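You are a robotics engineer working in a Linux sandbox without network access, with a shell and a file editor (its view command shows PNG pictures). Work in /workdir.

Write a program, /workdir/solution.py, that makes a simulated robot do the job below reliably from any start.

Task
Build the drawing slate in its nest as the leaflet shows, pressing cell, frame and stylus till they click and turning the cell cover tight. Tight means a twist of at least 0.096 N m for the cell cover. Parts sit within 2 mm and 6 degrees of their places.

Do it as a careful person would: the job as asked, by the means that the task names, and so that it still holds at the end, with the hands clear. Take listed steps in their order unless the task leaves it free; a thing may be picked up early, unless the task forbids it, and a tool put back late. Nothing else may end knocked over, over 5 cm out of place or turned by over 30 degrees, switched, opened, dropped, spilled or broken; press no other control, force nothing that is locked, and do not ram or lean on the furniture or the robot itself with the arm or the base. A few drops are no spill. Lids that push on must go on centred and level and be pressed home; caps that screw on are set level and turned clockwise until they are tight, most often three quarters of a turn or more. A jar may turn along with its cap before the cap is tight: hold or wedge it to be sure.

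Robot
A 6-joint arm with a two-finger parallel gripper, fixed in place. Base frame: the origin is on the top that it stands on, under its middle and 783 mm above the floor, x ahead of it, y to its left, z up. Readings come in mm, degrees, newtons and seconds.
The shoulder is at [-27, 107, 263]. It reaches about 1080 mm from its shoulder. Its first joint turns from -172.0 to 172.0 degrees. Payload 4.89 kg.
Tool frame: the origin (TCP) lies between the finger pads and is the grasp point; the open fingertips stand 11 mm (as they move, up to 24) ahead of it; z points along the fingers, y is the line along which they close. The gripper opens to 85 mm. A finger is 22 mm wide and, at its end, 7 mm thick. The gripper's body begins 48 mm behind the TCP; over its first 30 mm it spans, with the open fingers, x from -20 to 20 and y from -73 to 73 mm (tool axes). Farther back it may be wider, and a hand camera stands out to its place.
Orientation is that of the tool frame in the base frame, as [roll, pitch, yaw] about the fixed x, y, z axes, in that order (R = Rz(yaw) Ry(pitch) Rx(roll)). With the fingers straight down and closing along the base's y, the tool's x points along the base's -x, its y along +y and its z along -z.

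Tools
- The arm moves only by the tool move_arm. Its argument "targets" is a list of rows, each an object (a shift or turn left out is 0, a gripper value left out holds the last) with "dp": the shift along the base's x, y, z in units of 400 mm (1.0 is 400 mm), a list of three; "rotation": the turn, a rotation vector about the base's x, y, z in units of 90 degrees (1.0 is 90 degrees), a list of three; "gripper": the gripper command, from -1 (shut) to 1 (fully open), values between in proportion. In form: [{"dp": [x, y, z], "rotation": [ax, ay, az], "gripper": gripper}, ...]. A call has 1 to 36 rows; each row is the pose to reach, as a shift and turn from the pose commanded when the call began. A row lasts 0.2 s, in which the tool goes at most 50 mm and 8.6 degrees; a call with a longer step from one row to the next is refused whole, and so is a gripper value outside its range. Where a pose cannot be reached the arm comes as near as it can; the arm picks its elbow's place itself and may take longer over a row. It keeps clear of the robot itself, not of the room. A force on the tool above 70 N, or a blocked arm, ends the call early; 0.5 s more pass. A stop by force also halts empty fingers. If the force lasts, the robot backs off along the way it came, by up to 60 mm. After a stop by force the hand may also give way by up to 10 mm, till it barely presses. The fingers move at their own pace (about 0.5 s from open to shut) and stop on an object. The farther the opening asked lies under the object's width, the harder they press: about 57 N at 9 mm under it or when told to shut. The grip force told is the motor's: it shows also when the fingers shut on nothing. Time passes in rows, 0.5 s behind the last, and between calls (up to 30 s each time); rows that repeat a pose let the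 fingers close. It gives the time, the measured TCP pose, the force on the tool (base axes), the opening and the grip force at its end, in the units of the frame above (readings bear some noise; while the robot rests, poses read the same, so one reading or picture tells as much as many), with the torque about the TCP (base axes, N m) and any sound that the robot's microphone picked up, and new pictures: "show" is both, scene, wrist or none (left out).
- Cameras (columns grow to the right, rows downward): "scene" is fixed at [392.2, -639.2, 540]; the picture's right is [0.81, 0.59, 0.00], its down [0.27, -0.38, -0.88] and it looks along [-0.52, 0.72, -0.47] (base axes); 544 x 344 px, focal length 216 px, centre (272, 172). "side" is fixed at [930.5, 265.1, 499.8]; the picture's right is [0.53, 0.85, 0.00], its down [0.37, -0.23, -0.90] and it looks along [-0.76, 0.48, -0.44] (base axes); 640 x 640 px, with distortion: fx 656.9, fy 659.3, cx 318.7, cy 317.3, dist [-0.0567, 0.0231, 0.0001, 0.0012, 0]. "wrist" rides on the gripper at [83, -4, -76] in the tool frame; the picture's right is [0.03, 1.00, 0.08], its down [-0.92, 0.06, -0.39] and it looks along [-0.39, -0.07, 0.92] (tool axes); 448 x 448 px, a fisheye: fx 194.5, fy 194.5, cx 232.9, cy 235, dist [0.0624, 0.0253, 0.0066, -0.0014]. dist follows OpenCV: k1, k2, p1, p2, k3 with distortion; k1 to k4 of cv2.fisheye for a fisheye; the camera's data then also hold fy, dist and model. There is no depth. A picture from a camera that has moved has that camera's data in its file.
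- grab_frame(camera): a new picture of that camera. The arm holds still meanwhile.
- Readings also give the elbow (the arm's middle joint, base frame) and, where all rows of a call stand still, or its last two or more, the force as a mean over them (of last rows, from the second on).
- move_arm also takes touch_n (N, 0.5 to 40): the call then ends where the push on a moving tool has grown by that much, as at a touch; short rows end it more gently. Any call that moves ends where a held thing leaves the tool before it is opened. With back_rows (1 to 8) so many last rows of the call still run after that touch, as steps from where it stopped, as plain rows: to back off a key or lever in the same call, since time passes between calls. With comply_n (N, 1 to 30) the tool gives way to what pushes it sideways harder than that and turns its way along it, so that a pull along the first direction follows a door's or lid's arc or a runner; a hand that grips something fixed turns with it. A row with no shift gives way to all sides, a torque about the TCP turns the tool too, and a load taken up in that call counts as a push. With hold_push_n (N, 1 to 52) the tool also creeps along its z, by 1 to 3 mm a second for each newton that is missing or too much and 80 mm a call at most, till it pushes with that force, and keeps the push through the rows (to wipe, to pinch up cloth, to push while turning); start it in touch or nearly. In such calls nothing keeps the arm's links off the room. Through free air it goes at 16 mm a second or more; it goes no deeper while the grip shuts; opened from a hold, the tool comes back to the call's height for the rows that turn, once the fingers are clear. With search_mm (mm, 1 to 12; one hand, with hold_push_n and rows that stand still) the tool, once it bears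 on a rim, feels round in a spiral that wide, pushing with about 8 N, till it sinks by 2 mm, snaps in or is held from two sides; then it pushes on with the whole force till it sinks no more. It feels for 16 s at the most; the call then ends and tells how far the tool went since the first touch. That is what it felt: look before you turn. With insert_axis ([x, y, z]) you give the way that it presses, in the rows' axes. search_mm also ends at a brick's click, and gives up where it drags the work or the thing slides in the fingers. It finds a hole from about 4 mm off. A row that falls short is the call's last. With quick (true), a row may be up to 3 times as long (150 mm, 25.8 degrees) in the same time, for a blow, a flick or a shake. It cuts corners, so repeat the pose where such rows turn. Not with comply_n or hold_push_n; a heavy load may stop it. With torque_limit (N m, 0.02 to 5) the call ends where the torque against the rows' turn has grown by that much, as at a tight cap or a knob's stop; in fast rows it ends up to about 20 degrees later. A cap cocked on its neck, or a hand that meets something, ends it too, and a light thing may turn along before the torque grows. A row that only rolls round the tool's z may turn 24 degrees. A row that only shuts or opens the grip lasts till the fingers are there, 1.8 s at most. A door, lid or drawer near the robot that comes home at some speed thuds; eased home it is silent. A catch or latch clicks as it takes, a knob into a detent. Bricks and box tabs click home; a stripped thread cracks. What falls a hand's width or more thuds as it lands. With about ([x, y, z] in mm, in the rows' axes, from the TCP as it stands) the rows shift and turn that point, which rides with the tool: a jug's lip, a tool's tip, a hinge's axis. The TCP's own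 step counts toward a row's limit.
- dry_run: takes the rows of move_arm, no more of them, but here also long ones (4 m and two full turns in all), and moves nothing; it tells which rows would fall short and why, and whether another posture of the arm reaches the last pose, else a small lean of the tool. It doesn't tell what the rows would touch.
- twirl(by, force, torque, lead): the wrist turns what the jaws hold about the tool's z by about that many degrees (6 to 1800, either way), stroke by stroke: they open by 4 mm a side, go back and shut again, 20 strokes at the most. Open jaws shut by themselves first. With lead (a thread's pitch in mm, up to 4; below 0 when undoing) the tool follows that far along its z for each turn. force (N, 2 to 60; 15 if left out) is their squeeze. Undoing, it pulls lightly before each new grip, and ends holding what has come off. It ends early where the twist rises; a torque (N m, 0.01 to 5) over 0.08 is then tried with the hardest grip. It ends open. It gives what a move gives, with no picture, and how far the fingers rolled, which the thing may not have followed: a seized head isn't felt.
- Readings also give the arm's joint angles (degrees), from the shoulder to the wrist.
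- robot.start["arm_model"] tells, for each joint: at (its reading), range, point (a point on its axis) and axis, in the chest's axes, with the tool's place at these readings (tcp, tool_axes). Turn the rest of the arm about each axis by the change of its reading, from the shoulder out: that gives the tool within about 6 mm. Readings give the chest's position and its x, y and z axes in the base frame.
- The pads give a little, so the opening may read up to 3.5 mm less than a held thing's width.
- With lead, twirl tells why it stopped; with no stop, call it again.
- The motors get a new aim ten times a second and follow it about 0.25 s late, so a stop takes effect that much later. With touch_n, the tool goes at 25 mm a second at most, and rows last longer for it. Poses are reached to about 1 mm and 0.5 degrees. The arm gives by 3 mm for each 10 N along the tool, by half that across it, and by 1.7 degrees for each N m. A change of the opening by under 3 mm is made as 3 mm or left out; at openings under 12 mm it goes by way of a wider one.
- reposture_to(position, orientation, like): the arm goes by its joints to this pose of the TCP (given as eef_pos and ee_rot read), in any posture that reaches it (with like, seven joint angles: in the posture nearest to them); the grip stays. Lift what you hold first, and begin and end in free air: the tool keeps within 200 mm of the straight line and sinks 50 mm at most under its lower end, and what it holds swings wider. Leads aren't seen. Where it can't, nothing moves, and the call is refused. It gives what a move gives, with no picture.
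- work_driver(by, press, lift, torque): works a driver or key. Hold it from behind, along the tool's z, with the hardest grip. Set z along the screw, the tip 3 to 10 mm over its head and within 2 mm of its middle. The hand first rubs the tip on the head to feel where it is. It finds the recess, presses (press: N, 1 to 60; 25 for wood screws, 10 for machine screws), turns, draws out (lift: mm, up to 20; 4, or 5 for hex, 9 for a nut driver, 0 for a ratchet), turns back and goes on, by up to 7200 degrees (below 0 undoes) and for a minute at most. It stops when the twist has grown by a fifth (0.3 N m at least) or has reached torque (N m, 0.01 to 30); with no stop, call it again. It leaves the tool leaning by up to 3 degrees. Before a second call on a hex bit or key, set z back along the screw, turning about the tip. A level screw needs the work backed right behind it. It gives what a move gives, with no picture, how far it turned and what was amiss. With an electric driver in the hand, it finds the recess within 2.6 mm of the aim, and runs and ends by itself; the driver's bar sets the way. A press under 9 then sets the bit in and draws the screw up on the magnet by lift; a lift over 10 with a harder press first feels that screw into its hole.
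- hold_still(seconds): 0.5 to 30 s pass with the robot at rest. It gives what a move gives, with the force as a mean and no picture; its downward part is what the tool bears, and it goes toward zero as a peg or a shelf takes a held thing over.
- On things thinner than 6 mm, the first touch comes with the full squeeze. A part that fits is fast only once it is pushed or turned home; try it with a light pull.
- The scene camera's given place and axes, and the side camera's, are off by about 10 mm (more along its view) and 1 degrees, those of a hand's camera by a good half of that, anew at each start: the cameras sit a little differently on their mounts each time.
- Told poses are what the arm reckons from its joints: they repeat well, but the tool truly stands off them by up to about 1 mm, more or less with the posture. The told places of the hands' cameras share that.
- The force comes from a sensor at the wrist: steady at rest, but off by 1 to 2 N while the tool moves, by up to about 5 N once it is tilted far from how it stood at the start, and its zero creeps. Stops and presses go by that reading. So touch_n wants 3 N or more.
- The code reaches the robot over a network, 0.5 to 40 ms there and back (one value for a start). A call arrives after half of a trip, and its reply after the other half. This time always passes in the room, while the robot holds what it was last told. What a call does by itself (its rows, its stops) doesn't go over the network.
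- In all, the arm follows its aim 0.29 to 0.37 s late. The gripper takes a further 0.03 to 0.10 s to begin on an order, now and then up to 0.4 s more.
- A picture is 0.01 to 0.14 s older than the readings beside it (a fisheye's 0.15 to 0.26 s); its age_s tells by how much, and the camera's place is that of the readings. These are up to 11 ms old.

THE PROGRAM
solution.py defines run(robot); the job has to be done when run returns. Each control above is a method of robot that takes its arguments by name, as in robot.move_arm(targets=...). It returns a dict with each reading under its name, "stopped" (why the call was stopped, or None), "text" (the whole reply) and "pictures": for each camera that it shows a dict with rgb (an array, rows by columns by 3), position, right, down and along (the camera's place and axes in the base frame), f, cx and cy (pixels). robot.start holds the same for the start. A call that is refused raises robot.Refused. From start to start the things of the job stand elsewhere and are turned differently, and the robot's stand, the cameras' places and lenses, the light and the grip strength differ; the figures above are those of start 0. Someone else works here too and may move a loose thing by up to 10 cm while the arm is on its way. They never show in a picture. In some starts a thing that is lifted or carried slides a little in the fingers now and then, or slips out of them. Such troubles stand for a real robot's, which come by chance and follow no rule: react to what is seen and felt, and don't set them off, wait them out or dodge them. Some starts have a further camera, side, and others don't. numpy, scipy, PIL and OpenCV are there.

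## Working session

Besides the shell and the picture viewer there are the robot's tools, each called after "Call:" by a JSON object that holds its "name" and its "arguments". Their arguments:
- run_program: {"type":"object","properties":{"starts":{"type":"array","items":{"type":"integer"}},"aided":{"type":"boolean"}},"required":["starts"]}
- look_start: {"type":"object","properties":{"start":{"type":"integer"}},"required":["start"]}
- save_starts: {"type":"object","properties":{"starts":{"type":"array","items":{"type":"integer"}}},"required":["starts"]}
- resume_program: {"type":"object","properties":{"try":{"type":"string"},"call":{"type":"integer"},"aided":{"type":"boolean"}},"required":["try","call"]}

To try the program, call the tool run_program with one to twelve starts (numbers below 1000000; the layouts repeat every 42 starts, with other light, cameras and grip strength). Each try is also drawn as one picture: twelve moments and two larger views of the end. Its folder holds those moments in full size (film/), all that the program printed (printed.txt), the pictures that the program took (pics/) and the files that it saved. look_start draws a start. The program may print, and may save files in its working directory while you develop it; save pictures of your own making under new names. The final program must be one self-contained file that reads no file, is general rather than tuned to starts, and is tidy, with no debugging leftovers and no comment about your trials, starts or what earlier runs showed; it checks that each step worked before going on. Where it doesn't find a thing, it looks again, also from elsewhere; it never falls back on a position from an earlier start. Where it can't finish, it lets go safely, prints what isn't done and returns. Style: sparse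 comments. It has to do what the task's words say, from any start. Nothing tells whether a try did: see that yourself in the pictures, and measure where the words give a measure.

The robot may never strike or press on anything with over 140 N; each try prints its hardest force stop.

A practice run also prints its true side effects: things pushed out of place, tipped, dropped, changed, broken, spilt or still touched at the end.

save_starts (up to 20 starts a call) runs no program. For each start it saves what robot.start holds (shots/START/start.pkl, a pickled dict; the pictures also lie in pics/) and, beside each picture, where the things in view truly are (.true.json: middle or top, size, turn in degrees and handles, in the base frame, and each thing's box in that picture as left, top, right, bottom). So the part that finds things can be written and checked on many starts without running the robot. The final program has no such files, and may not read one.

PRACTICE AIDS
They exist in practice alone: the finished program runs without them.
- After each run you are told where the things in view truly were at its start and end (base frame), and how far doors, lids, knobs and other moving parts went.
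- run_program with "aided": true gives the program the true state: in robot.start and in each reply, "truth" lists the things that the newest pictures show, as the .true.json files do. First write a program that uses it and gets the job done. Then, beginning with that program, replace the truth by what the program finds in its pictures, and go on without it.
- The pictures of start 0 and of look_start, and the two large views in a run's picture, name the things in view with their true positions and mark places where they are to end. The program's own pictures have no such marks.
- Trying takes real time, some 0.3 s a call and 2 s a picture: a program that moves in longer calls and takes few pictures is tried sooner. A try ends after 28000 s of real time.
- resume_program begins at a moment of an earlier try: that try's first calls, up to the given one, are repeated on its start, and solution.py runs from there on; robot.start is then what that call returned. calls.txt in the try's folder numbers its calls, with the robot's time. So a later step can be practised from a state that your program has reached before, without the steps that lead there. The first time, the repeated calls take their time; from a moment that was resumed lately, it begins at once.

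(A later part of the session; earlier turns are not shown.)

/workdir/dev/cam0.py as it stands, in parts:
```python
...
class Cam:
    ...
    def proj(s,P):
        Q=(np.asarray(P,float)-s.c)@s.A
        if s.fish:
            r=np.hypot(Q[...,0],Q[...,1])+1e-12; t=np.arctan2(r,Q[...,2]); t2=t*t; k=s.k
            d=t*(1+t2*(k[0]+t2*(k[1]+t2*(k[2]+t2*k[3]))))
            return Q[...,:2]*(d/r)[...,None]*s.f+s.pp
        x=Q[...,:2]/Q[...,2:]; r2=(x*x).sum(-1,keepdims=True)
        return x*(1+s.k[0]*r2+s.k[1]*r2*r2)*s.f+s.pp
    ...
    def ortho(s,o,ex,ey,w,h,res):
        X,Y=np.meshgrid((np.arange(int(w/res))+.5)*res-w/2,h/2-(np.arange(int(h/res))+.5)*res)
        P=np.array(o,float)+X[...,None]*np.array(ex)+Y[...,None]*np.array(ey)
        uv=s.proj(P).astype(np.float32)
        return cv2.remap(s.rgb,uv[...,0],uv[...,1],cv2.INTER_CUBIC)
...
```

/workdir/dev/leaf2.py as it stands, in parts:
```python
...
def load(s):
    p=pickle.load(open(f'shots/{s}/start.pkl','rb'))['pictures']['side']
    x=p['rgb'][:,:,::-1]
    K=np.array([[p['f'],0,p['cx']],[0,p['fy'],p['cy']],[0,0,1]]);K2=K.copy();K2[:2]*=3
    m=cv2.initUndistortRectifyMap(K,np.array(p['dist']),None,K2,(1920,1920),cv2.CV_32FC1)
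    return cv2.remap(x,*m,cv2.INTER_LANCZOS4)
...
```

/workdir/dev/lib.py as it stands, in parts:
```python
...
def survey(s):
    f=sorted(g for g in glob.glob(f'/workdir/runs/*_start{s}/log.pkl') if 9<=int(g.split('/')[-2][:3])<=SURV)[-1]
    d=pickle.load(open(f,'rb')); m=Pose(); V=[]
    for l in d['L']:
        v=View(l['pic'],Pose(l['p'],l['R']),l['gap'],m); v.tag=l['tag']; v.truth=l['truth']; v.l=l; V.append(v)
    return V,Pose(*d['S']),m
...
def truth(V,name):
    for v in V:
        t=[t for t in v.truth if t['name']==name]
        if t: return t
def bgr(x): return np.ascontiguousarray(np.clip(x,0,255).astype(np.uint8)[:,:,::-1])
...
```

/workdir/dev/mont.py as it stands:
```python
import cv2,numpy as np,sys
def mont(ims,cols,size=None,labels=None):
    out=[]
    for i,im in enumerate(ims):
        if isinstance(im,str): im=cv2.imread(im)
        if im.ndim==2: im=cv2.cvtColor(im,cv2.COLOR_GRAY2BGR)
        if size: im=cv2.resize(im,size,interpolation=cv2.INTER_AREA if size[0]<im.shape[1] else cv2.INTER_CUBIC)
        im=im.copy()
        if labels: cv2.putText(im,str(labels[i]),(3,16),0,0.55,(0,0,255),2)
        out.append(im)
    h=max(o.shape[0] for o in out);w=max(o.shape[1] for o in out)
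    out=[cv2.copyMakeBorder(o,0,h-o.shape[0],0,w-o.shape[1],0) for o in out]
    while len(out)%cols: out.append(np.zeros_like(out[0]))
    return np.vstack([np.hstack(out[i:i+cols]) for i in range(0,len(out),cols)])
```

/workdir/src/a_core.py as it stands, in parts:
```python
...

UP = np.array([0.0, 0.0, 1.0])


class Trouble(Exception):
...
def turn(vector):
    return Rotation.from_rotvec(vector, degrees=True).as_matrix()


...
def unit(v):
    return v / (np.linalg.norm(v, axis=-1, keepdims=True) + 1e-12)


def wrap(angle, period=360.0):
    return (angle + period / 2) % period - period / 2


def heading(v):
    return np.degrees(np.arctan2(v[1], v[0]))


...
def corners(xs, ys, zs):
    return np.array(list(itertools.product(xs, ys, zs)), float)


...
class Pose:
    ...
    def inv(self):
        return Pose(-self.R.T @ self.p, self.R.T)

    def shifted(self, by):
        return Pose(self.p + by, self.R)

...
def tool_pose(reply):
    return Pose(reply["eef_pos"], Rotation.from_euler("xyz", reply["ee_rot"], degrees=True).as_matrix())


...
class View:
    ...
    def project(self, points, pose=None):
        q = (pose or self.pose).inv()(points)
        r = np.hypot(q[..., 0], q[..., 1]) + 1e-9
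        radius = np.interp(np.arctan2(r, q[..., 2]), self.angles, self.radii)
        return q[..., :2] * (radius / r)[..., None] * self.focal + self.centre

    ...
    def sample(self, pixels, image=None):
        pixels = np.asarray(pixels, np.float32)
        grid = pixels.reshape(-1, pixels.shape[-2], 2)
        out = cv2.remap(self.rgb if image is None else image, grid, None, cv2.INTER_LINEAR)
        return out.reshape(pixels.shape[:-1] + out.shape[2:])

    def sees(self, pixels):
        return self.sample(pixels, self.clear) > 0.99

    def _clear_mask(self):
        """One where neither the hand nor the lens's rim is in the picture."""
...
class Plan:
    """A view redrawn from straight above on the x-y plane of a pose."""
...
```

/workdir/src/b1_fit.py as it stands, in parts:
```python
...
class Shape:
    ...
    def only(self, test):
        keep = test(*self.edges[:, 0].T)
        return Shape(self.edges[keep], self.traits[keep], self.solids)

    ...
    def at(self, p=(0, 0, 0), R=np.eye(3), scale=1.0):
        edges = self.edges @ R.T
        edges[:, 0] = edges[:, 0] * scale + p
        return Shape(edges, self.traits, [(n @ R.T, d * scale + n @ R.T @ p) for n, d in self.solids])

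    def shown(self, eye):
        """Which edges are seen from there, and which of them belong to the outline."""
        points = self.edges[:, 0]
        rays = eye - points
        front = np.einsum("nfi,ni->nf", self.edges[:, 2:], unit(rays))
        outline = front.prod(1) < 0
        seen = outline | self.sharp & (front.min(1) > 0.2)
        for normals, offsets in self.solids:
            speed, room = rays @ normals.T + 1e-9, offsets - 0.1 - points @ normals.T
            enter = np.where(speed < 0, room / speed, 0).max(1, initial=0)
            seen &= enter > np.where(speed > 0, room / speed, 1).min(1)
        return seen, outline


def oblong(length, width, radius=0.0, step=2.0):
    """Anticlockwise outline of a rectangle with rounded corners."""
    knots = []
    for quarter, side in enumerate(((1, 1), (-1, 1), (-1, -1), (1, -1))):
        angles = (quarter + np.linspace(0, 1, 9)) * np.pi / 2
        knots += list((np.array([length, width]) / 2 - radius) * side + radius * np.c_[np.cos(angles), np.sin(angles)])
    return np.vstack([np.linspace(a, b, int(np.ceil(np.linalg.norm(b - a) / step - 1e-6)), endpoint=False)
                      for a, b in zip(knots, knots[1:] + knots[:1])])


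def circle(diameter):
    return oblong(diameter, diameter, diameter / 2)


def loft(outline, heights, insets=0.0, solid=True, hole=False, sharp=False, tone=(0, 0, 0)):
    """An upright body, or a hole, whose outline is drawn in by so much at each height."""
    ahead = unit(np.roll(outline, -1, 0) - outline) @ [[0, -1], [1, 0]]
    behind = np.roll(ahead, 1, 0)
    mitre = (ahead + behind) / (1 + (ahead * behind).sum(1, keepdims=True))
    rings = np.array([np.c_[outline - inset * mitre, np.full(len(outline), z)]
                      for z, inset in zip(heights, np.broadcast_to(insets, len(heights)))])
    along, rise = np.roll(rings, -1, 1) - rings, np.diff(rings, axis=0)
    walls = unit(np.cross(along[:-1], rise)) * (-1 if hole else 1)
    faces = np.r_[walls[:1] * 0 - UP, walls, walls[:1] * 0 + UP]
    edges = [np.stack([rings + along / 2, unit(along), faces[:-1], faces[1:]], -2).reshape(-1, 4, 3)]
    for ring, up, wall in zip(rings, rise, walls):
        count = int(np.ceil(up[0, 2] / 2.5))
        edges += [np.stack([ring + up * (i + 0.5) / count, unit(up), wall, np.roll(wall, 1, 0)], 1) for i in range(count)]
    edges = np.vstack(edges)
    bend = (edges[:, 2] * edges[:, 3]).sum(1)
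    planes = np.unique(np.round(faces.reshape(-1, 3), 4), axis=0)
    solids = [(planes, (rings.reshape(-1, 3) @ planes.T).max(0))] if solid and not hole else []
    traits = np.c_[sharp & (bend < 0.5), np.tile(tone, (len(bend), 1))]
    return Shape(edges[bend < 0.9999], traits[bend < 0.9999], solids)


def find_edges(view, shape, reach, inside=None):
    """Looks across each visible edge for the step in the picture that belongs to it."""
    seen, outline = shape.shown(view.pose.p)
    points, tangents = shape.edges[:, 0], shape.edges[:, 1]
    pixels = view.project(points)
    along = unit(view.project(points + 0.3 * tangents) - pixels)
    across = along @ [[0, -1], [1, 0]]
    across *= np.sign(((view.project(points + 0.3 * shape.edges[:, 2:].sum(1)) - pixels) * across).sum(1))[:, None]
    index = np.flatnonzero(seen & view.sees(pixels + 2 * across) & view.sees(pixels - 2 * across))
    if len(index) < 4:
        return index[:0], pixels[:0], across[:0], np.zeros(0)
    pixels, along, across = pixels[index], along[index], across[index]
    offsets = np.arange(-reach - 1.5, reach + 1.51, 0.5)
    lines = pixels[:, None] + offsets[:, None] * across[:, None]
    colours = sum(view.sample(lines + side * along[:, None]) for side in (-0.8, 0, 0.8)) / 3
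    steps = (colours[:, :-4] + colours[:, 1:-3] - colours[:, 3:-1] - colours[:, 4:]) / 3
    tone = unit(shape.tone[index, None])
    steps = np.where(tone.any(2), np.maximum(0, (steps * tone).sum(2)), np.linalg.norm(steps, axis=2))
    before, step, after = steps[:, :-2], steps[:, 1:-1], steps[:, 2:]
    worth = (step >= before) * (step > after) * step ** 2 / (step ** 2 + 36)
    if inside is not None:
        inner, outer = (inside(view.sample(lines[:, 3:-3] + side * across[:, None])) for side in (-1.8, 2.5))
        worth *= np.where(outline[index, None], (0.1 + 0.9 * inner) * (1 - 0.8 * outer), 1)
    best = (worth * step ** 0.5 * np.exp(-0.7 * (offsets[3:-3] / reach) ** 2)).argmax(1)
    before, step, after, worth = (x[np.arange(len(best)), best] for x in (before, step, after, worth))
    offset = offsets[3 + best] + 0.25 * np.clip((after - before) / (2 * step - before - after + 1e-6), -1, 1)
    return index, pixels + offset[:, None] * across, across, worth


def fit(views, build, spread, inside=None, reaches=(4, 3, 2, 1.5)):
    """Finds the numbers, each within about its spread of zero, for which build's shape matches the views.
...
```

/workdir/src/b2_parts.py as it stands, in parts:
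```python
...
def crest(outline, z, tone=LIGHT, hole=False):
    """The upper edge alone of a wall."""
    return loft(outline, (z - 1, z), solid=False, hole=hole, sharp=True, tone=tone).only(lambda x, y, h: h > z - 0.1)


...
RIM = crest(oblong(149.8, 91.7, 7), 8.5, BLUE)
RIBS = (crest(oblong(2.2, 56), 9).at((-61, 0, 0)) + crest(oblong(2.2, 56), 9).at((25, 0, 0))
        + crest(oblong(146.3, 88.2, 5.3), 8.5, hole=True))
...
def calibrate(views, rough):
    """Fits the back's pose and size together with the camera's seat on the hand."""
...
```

View /workdir/v/a.png

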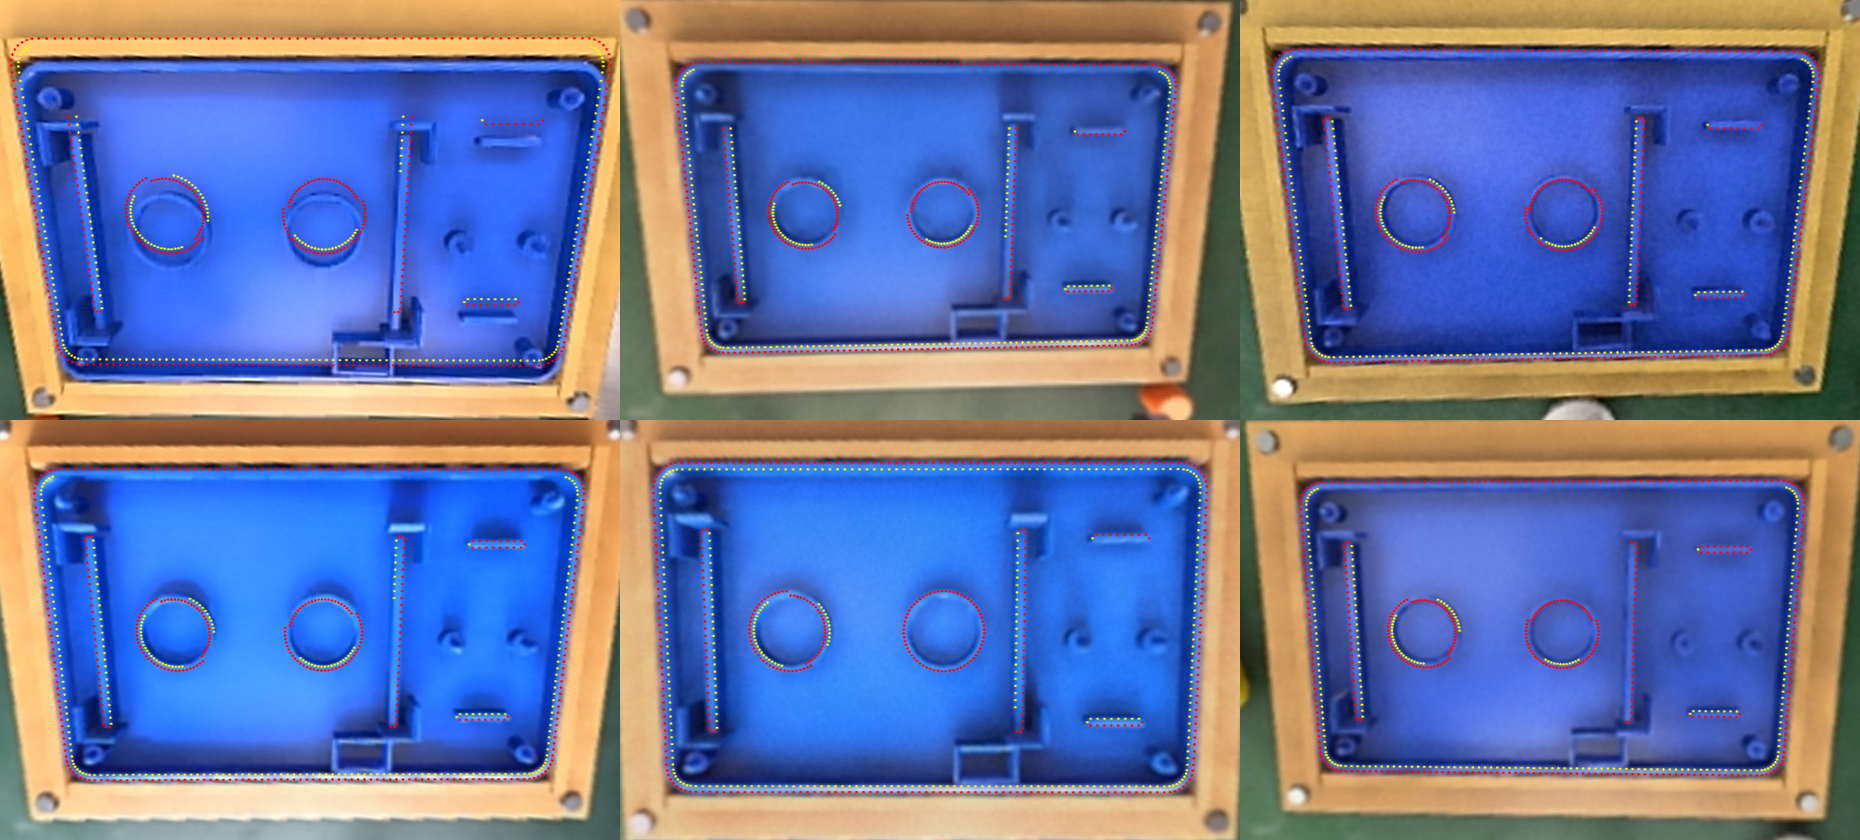

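```bash
cd /workdir && python - <<'E'
s=open('src/b1_fit.py').read()
a=s.index("    if inside is not None:"); b=s.index("    best = (worth")
s=s[:a]+s[b:]
s=s.replace('''    steps = (colours[:, :-4] + colours[:, 1:-3] - colours[:, 3:-1] - colours[:, 4:]) / 3
    tone = unit(shape.tone[index, None])
''','''    tone = unit(shape.tone[index, None])
    if inside:
        colours, tone = 100 * cv2.blur(np.float32(inside(colours)), (5, 1))[..., None], np.ones((1, 1, 1))
    steps = (colours[:, :-4] + colours[:, 1:-3] - colours[:, 3:-1] - colours[:, 4:]) / 3
''')
s=s.replace("np.flatnonzero(seen & view.sees","np.flatnonzero(seen & (outline | (not inside)) & view.sees")
s=s.replace('''for the step in the picture that belongs to it."""''','''for its step in the picture, or for the border of a colour."""''')
open('src/b1_fit.py','w').write(s)
E
cp dev/t.py dev/mkcal.py; python dev/mkcal.py
cat >> dev/lib.py <<'E'
def cal(s):
    V,S,m=survey(s); p,R,k,m.p,m.R=pickle.load(open('/workdir/dev/cal.pkl','rb'))[s]
    for v in V: v.clear=v._clear_mask()
    return V,Pose(p,R),k
E
cat > dev/t.py <<'E'
from geo import *
ims=[]
for s in range(36):
    V,S,k=cal(s); t=truth(V,'slate leaflet')
    if t: t=t[0]; print(s,S.inv()(t['centre']).round(),t['size'],round(wrap(t['yaw']-S.yaw)),t['tilt'],'k%.2f'%k,end=' | ')
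    v=[v for v in V if v.tag=='nest'][0]
    if s<36: 
        P=Plan(v,S@Pose([110,0,-6]),(140,360),1.4); im=bgr(P.rgb[::-1]); im[::6,43]=(0,0,255); im[128,::4]=(0,0,255); cv2.putText(im,str(s),(1,11),0,.4,(0,0,255),1); ims.append(im)
a=mont(ims,18)
b=[cv2.imread(f'shots/{s}/pics/000_scene.png') for s in (2,3,5)]
cv2.imwrite('v/a.png',mont([a,np.hstack(b)],1)[:a.shape[0]+344])
E
python dev/t.py
```

```text
[17.5   0.12 -0.08  0.02 -0.16  0.67] [10.39  0.41  0.4   0.46  0.59  0.07]
[[25.    0.33 -1.23 -0.72 -1.5   0.63]
 [21.   -0.31 -0.3   0.06 -1.32  0.78]
 [17.    0.46  0.38  1.14  0.13  0.59]
 [11.    1.04 -0.33 -0.18  0.    0.62]
 [19.    1.01  0.24  0.06 -0.68  0.74]
 [29.    0.2  -0.13 -0.99 -0.54  0.73]]
[0.52 0.52 0.55 0.56 0.59 0.59 0.61 0.62 0.62 0.62 0.62 0.63 0.64 0.64 0.65 0.65 0.67 0.67 0.68 0.68 0.69 0.71 0.71 0.72 0.73 0.73 0.73 0.73 0.74 0.74 0.75 0.76 0.76 0.76 0.78 0.8 ]
0 [328.   8. 128.] [432.0, 198.0, 273.0] 0 0 k1.00 | 1 [328.   8. 131.] [438.0, 201.0, 277.0] 0 0 k0.94 | 2 [328.   9. 128.] [430.0, 197.0, 272.0] 0 0 k1.02 | 3 [328.  14. 124.] [417.0, 191.0, 263.0] -2 0 k0.93 | 4 [310.   8. 121.] [408.0, 187.0, 258.0] -5 0 k0.97 | 5 [341.  18. 133.] [446.0, 205.0, 282.0] 1 0 k1.02 | 6 [318.  10. 125.] [422.0, 193.0, 267.0] 3 0 k0.93 | 7 [328.   7. 135.] [454.0, 208.0, 287.0] 0 0 k0.94 | 8 [322.  12. 125.] [420.0, 193.0, 265.0] 0 0 k0.97 | 9 [328.   7. 122.] [415.0, 190.0, 262.0] 0 0 k1.05 | 10 [327.   8. 126.] [422.0, 194.0, 267.0] -2 0 k0.93 | 11 [325.  16. 118.] [398.0, 183.0, 252.0] -2 0 k1.03 | 12 [314.   5. 125.] [423.0, 194.0, 267.0] -1 0 k1.06 | 13 [327.   7. 126.] [424.0, 195.0, 268.0] 0 0 k0.94 | 14 [333.  19. 122.] [415.0, 190.0, 262.0] 0 0 k1.06 | 15 [328.   7. 126.] [421.0, 193.0, 266.0] 0 0 k0.99 | 16 [310.  13. 123.] [418.0, 192.0, 264.0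] 1 0 k1.05 | 17 [329.   3. 127.] [431.0, 197.0, 272.0] -1 0 k0.99 | 18 [328.   9. 136.] [454.0, 208.0, 287.0] 0 0 k0.96 | 19 [328.   9. 129.] [431.0, 198.0, 272.0] 0 0 k0.94 | 20 [337.  19. 117.] [398.0, 183.0, 252.0] -1 0 k0.96 | 21 [324.  19. 122.] [414.0, 190.0, 262.0] -1 0 k0.98 | 22 [337.  -0. 120.] [405.0, 186.0, 256.0] 1 0 k0.94 | 23 [327.   7. 126.] [423.0, 194.0, 267.0] 0 0 k1.04 | 24 [327.   9. 135.] [450.0, 207.0, 285.0] 0 0 k0.97 | 25 [323.  22. 120.] [401.0, 184.0, 253.0] -2 0 k0.92 | 26 [324.  20. 116.] [393.0, 180.0, 249.0] -1 0 k1.01 | 27 [320.  -6. 119.] [404.0, 185.0, 255.0] -2 0 k1.05 | 28 [324.  -2. 119.] [404.0, 185.0, 255.0] 3 0 k0.98 | 29 [324.  24. 123.] [416.0, 191.0, 263.0] -1 0 k1.06 | 30 [296.  13. 115.] [391.0, 179.0, 247.0] 3 0 k0.94 | 31 [327.   6. 128.] [432.0, 198.0, 273.0] -1 0 k0.95 | 32 [328.   8. 128.] [430.0, 197.0, 272.0] 0 0 k0.94 | 33 [312.  -2. 120.] [403.0, 185.0, 255.0] 0 0 k0.96 | 34 [329.  16. 124.] [419.0, 192.0, 265.0] -2 0 k0.99 | 35 [321.  10. 121.] [407.0, 186.0, 257.0] -4 0 k0.94 | 
```

View /workdir/v/a.png

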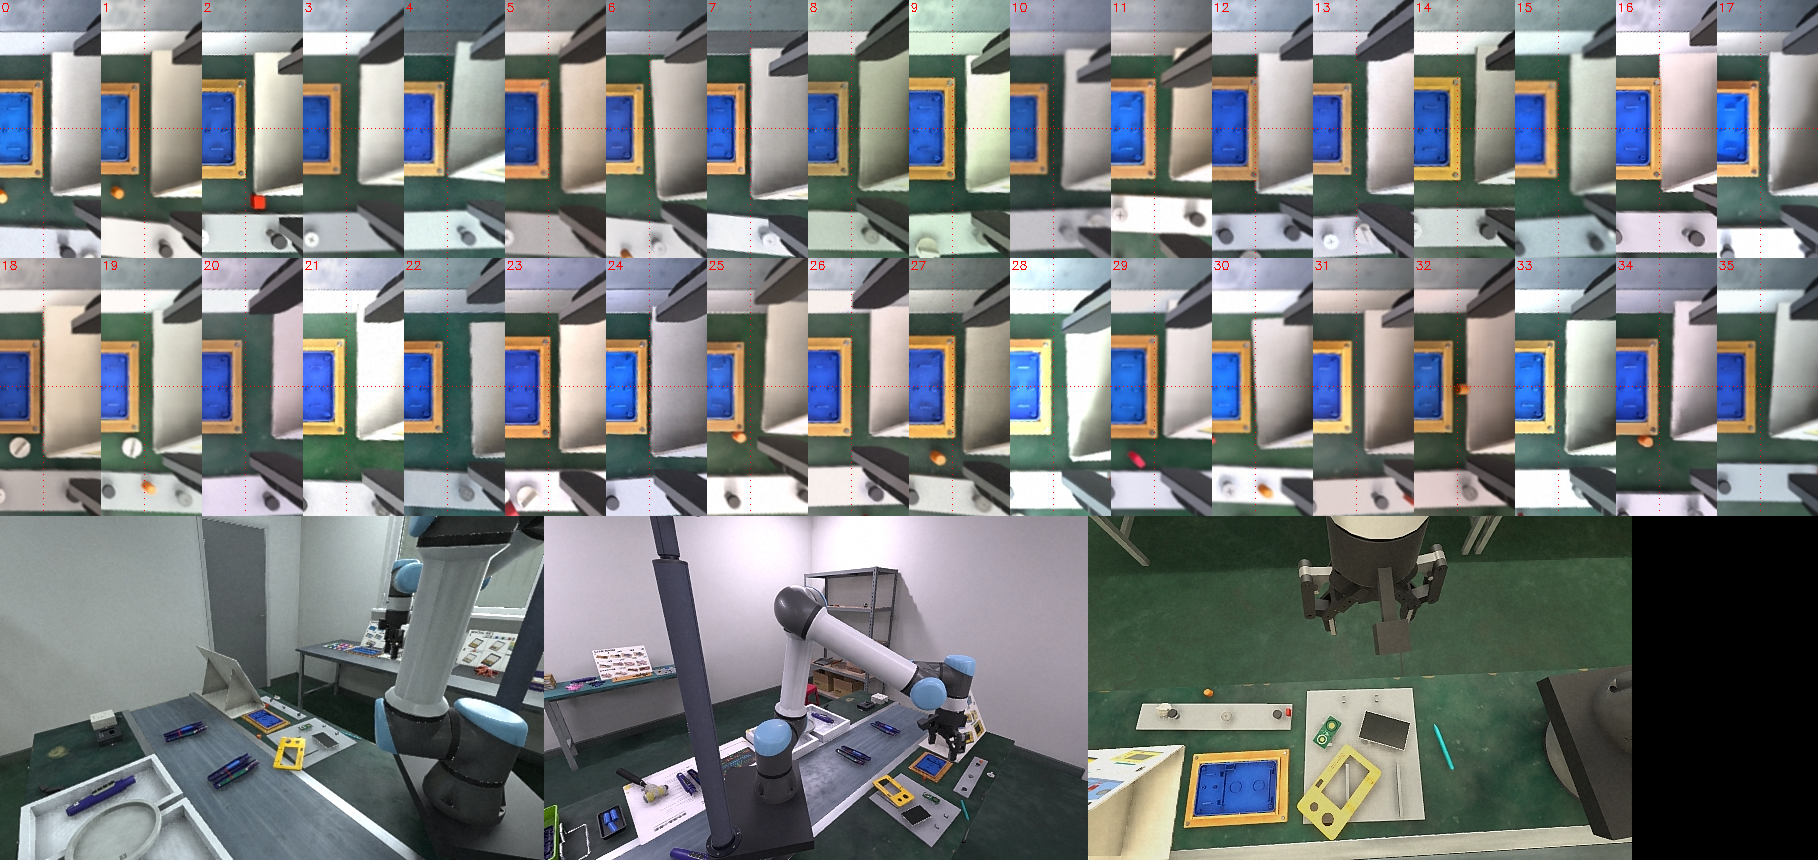

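```bash
cd /workdir
cat > dev/t.py <<'E'
from geo import *
from cam0 import Cam
c=[]
for s in range(42):
    st=pickle.load(open(f'shots/{s}/start.pkl','rb')); T=tool_pose(st)
    for n in ('scene','side'):
        if n not in st['pictures']: continue
        cam=Cam(st['pictures'][n]); P=T([0,0,-130]); uv=cam.proj(T([[0,0,-260],[0,0,0]])); h,w=cam.rgb.shape[:2]
        if (uv<5).any() or (uv>[w-5,h-5]).any() or (P-cam.c)@cam.A[:,2]<0: continue
        d=T.inv()(cam.c)-[0,0,-130]; c.append((cam.f[0]/np.linalg.norm(d),heading(d),s,n,cam,T,d))
ims=[]
for lo,hi in ((150,181),(120,150),(75,110)):
    for r,a,s,n,cam,T,d in sorted([x for x in c if lo<abs(x[1])<hi],key=lambda x:-x[0])[:3 if lo>140 else 1]:
        P=T([0,0,-130]); ex=unit(np.cross(P-cam.c,UP)); im=bgr(cam.ortho(P,ex,UP,240,380,2/3))
        for x in range(-100,101,20): im[::5,int((x+120)*1.5)]=(0,0,255)
        for z in range(0,320,50): im[int((320-z)*1.5),::5]=(0,255,255)
        print(s,n,round(a),d.round()); ims.append(im)
cv2.imwrite('v/a.png',mont(ims,5))
E
python dev/t.py
```

```text
14 side -157 [-1372.  -584.  -148.]
15 side -164 [-1581.  -463.  -100.]
32 side -121 [-413. -680. -147.]
20 side -107 [-253. -846. -254.]
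```

View /workdir/v/a.png

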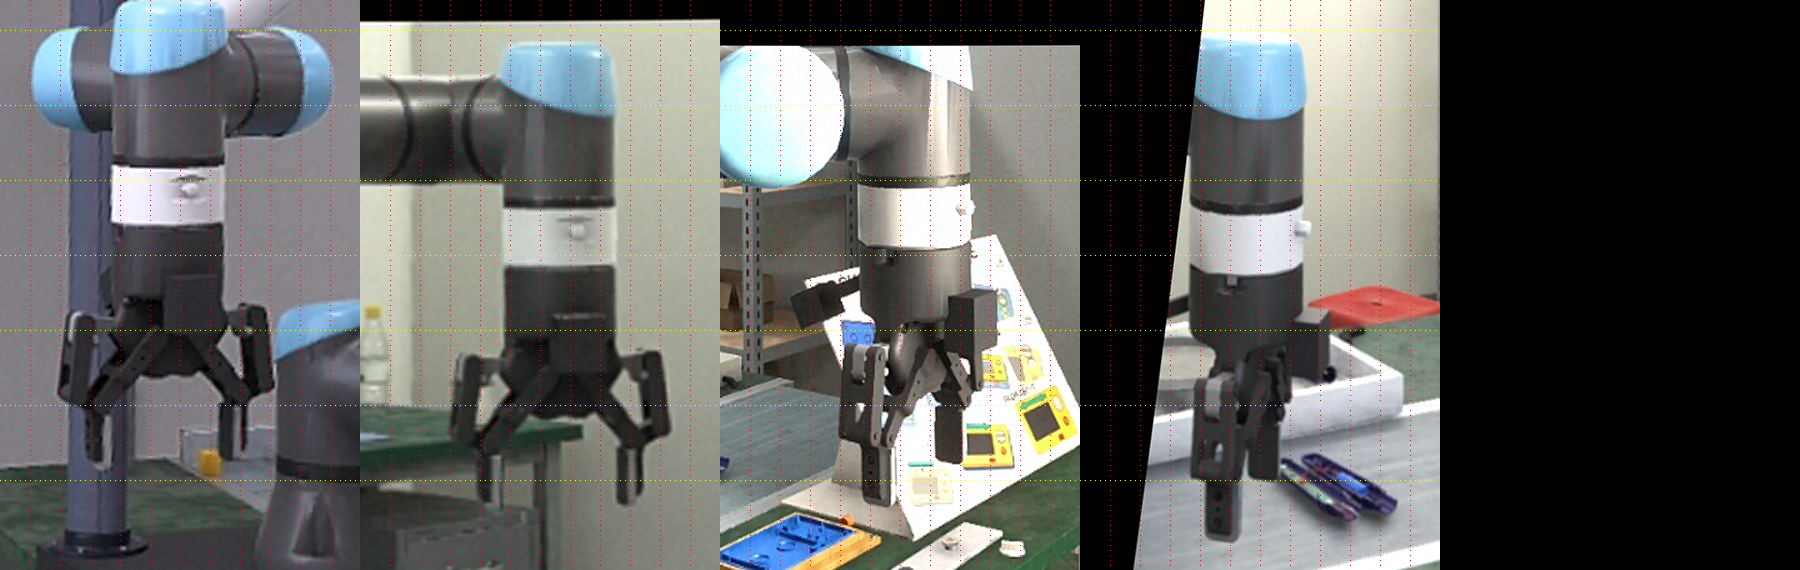

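```bash
cd /workdir && cat > dev/t.py <<'E'
from geo import *
ims=[]
for s in (4,16,25,32):
    V,S,k=cal(s); t=truth(V,'slate leaflet')[0]
    L=Pose(t['centre'],turn([0,0,t['yaw']]))@Pose(-np.array(t['size'])/2)
    for v in [v for v in V if v.tag in('nest','over')][0::3]:
        im=cv2.resize(bgr(v.rgb),None,fx=1,fy=1)
        z=np.linspace(0,t['size'][2],30)
        for a,c in ((20,(0,0,255)),):
            for p in v.project(L(np.r_[np.c_[z*0,z*np.tan(np.radians(a)),z],np.c_[z,z*0,z*0],np.c_[z*0,z*.72,z*0]])): cv2.circle(im,(int(p[0]*8),int(p[1]*8)),6,c,-1,cv2.LINE_AA,3)
        ims.append(im[130:])
cv2.imwrite('v/a.png',mont(ims,4))
E
python dev/t.py
```

```text
(no output)
```

View /workdir/v/a.png

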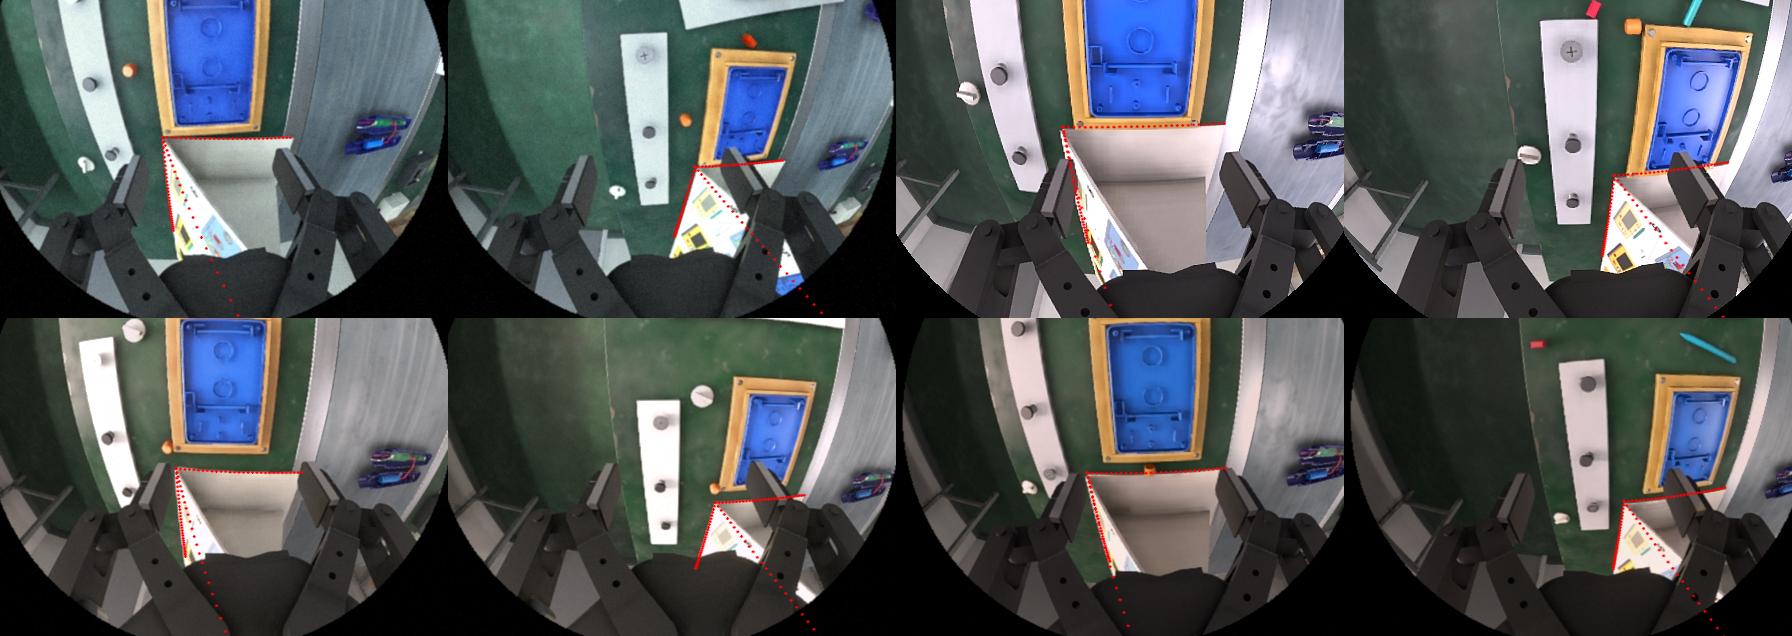

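```bash
cd /workdir && python - <<'E'
s=open('src/b1_fit.py').read()
a=s.index("    def shown(self, eye):"); b=s.index("def oblong(")
s=s[:a]+'''    def shown(self, eye):
        """Which edges are seen from there, and which of them belong to the outline."""
        points = self.edges[:, 0]
        rays = eye - points
        front = np.einsum("nfi,ni->nf", self.edges[:, 2:], unit(rays))
        outline = front.prod(1) < 0
        seen = outline | self.sharp & (front[:, 1] > 0.1)
        for normals, offsets in self.solids:
            speed, room = rays @ normals.T + 1e-9, offsets - 0.1 - points @ normals.T
            enter = np.where(speed < 0, room / speed, 0).max(1, initial=0)
            seen &= enter > np.where(speed > 0, room / speed, 1).min(1)
        return seen, outline

    def traced(self, view, outline_only=False):
        """The visible edges, their pixels and their outward directions in a view."""
        seen, outline = self.shown(view.pose.p)
        points, tangents, first, second = self.edges.transpose(1, 0, 2)
        pixels = view.project(points)
        across = unit(view.project(points + 0.3 * tangents) - pixels) @ QUARTER
        flank = np.where(outline[:, None], first + second, first - second * (first * second).sum(1, keepdims=True))
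        across *= np.sign(((view.project(points + 0.3 * flank) - pixels) * across).sum(1))[:, None]
        seen &= view.sees(pixels + 2 * across) & view.sees(pixels - 2 * across)
        index = np.flatnonzero(seen & outline if outline_only else seen)
        return index, pixels[index], across[index]


'''+s[b:]
a=s.index("def find_edges("); b=s.index("    before, step, after = steps[")
s=s[:a]+'''def contrast(steps, tone):
    """The size of colour steps, counting only what goes the way of the tone where one is given."""
    return np.where(tone.any(-1), np.maximum(0, (steps * unit(tone)).sum(-1)), np.linalg.norm(steps, axis=-1))


def search(views, shape, poses, reach, step):
    """The best match among the poses, each shifted level by up to the reach, and its score."""
    span = np.arange(-reach, reach + 1e-6, step)
    shifts, results = corners(span, span, [0]), []
    for pose in poses:
        body, total, count = shape.at(pose.p, pose.R), np.zeros(len(shifts)), 10
        for view in views:
            index, _, across = body.traced(view)
            if len(index):
                pixels = view.project(body.edges[index, 0] + shifts[:, None])
                steps = contrast(view.sample(pixels - 1.2 * across) - view.sample(pixels + 1.2 * across), body.tone[index])
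                total, count = total + (steps / (steps + 20)).sum(1), count + len(index)
        results.append((pose.shifted(shifts[total.argmax()]), total.max() / count))
    return max(results, key=lambda result: result[1])


def find_edges(view, shape, reach, inside=None):
    """Looks across each visible edge for its step in the picture, or for the border of a colour."""
    index, pixels, across = shape.traced(view, bool(inside))
    if len(index) < 4:
        return index[:0], pixels[:0], across[:0], np.zeros(0)
    offsets = np.arange(-reach - 1.5, reach + 1.51, 0.5)
    lines = pixels[:, None] + offsets[:, None] * across[:, None]
    colours = sum(view.sample(lines + side * across[:, None] @ QUARTER) for side in (-0.8, 0, 0.8)) / 3
    tone = shape.tone[index, None]
    if inside:
        colours, tone = 100 * cv2.blur(np.float32(inside(colours)), (5, 1))[..., None], np.ones((1, 1, 1))
    steps = contrast((colours[:, :-4] + colours[:, 1:-3] - colours[:, 3:-1] - colours[:, 4:]) / 3, tone)
'''+s[b:]
s=s.replace("@ [[0, -1], [1, 0]]","@ QUARTER")
open('src/b1_fit.py','w').write(s)
s=open('src/a_core.py').read()
s=s.replace("UP = np.array([0.0, 0.0, 1.0])\n","UP = np.array([0.0, 0.0, 1.0])\nQUARTER = np.array([[0.0, -1.0], [1.0, 0.0]])\n")
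open('src/a_core.py','w').write(s)
E
python dev/mkcal.py
cat > dev/t.py <<'E'
from geo import *
import time
foot=crest(oblong(300,340,step=4),2,BLUE).at((150,170,0)).only(lambda x,y,z:(x<100)&(y<150))
E=[]
for s in range(36):
    V,S,k=cal(s); t=truth(V,'slate leaflet')[0]
    T=Pose(t['centre'],turn([0,0,t['yaw']]))@Pose(-np.array(t['size'])/2)
    W=[v for v in V if v.tag in('nest','cal')]+[v for v in V if v.tag=='over'][-2:]; t0=time.time()
    L,sc=search(W,foot,[S@Pose([118,-85,-8],turn([0,0,a])) for a in range(-8,9,2)],30,2)
    x,q=fit(W,lambda x:foot.at(L.p+[x[0],x[1],0],turn([0,0,x[2]])@L.R),[2,2,1]); L=Pose(L.p+[x[0],x[1],0],turn([0,0,x[2]])@L.R)
    e=crest(oblong(300,500,step=4),0,(0,0,0)).at((150,250,0)).only(lambda x,y,z:(x<1)&(y<200))
    sl=[search(W,e.at(R=turn([90-a,0,0])),[L],0,1)[1] for a in range(15,40)]
    E.append([*T.inv()(L.p),wrap(L.yaw-T.yaw),sc,15+np.argmax(sl),time.time()-t0])
E=np.array(E); print(E.mean(0),E.std(0),E.min(0),E.max(0),E[:,5],sep='\n')
E
python dev/t.py
```

```text
[17.5   0.12 -0.09 -0.01 -0.13  0.68] [10.39  0.41  0.4   0.45  0.56  0.07]
[[21.   -0.3  -0.31  0.03 -1.34  0.8 ]
 [25.    0.38 -1.3  -0.83 -1.28  0.64]
 [17.    0.46  0.39  1.12  0.13  0.63]
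 [11.    1.06 -0.35 -0.24 -0.2   0.63]
 [19.    1.02  0.24  0.04 -0.78  0.72]
 [29.    0.21 -0.12 -0.99 -0.52  0.73]]
[0.5  0.53 0.55 0.58 0.6  0.63 0.63 0.63 0.63 0.63 0.63 0.64 0.64 0.65 0.67 0.67 0.68 0.69 0.69 0.69 0.7  0.7  0.7  0.71 0.72 0.72 0.73 0.73 0.73 0.76 0.76 0.77 0.77 0.79 0.79 0.8 ]
[ 0.48  0.94  0.02 -0.12  0.66 28.14  0.25]
[1.26 2.08 0.66 0.55 0.03 1.89 0.03]
[-3.25 -4.   -1.51 -1.35  0.59 24.    0.19]
[ 3.11  4.36  1.28  1.05  0.72 32.    0.32]
[29. 26. 28. 26. 32. 24. 26. 29. 29. 29. 27. 29. 31. 29. 28. 29. 25. 30. 28. 26. 29. 30. 24. 25. 29. 29. 30. 30. 30. 28. 28. 30. 27. 28. 27. 29.]
```

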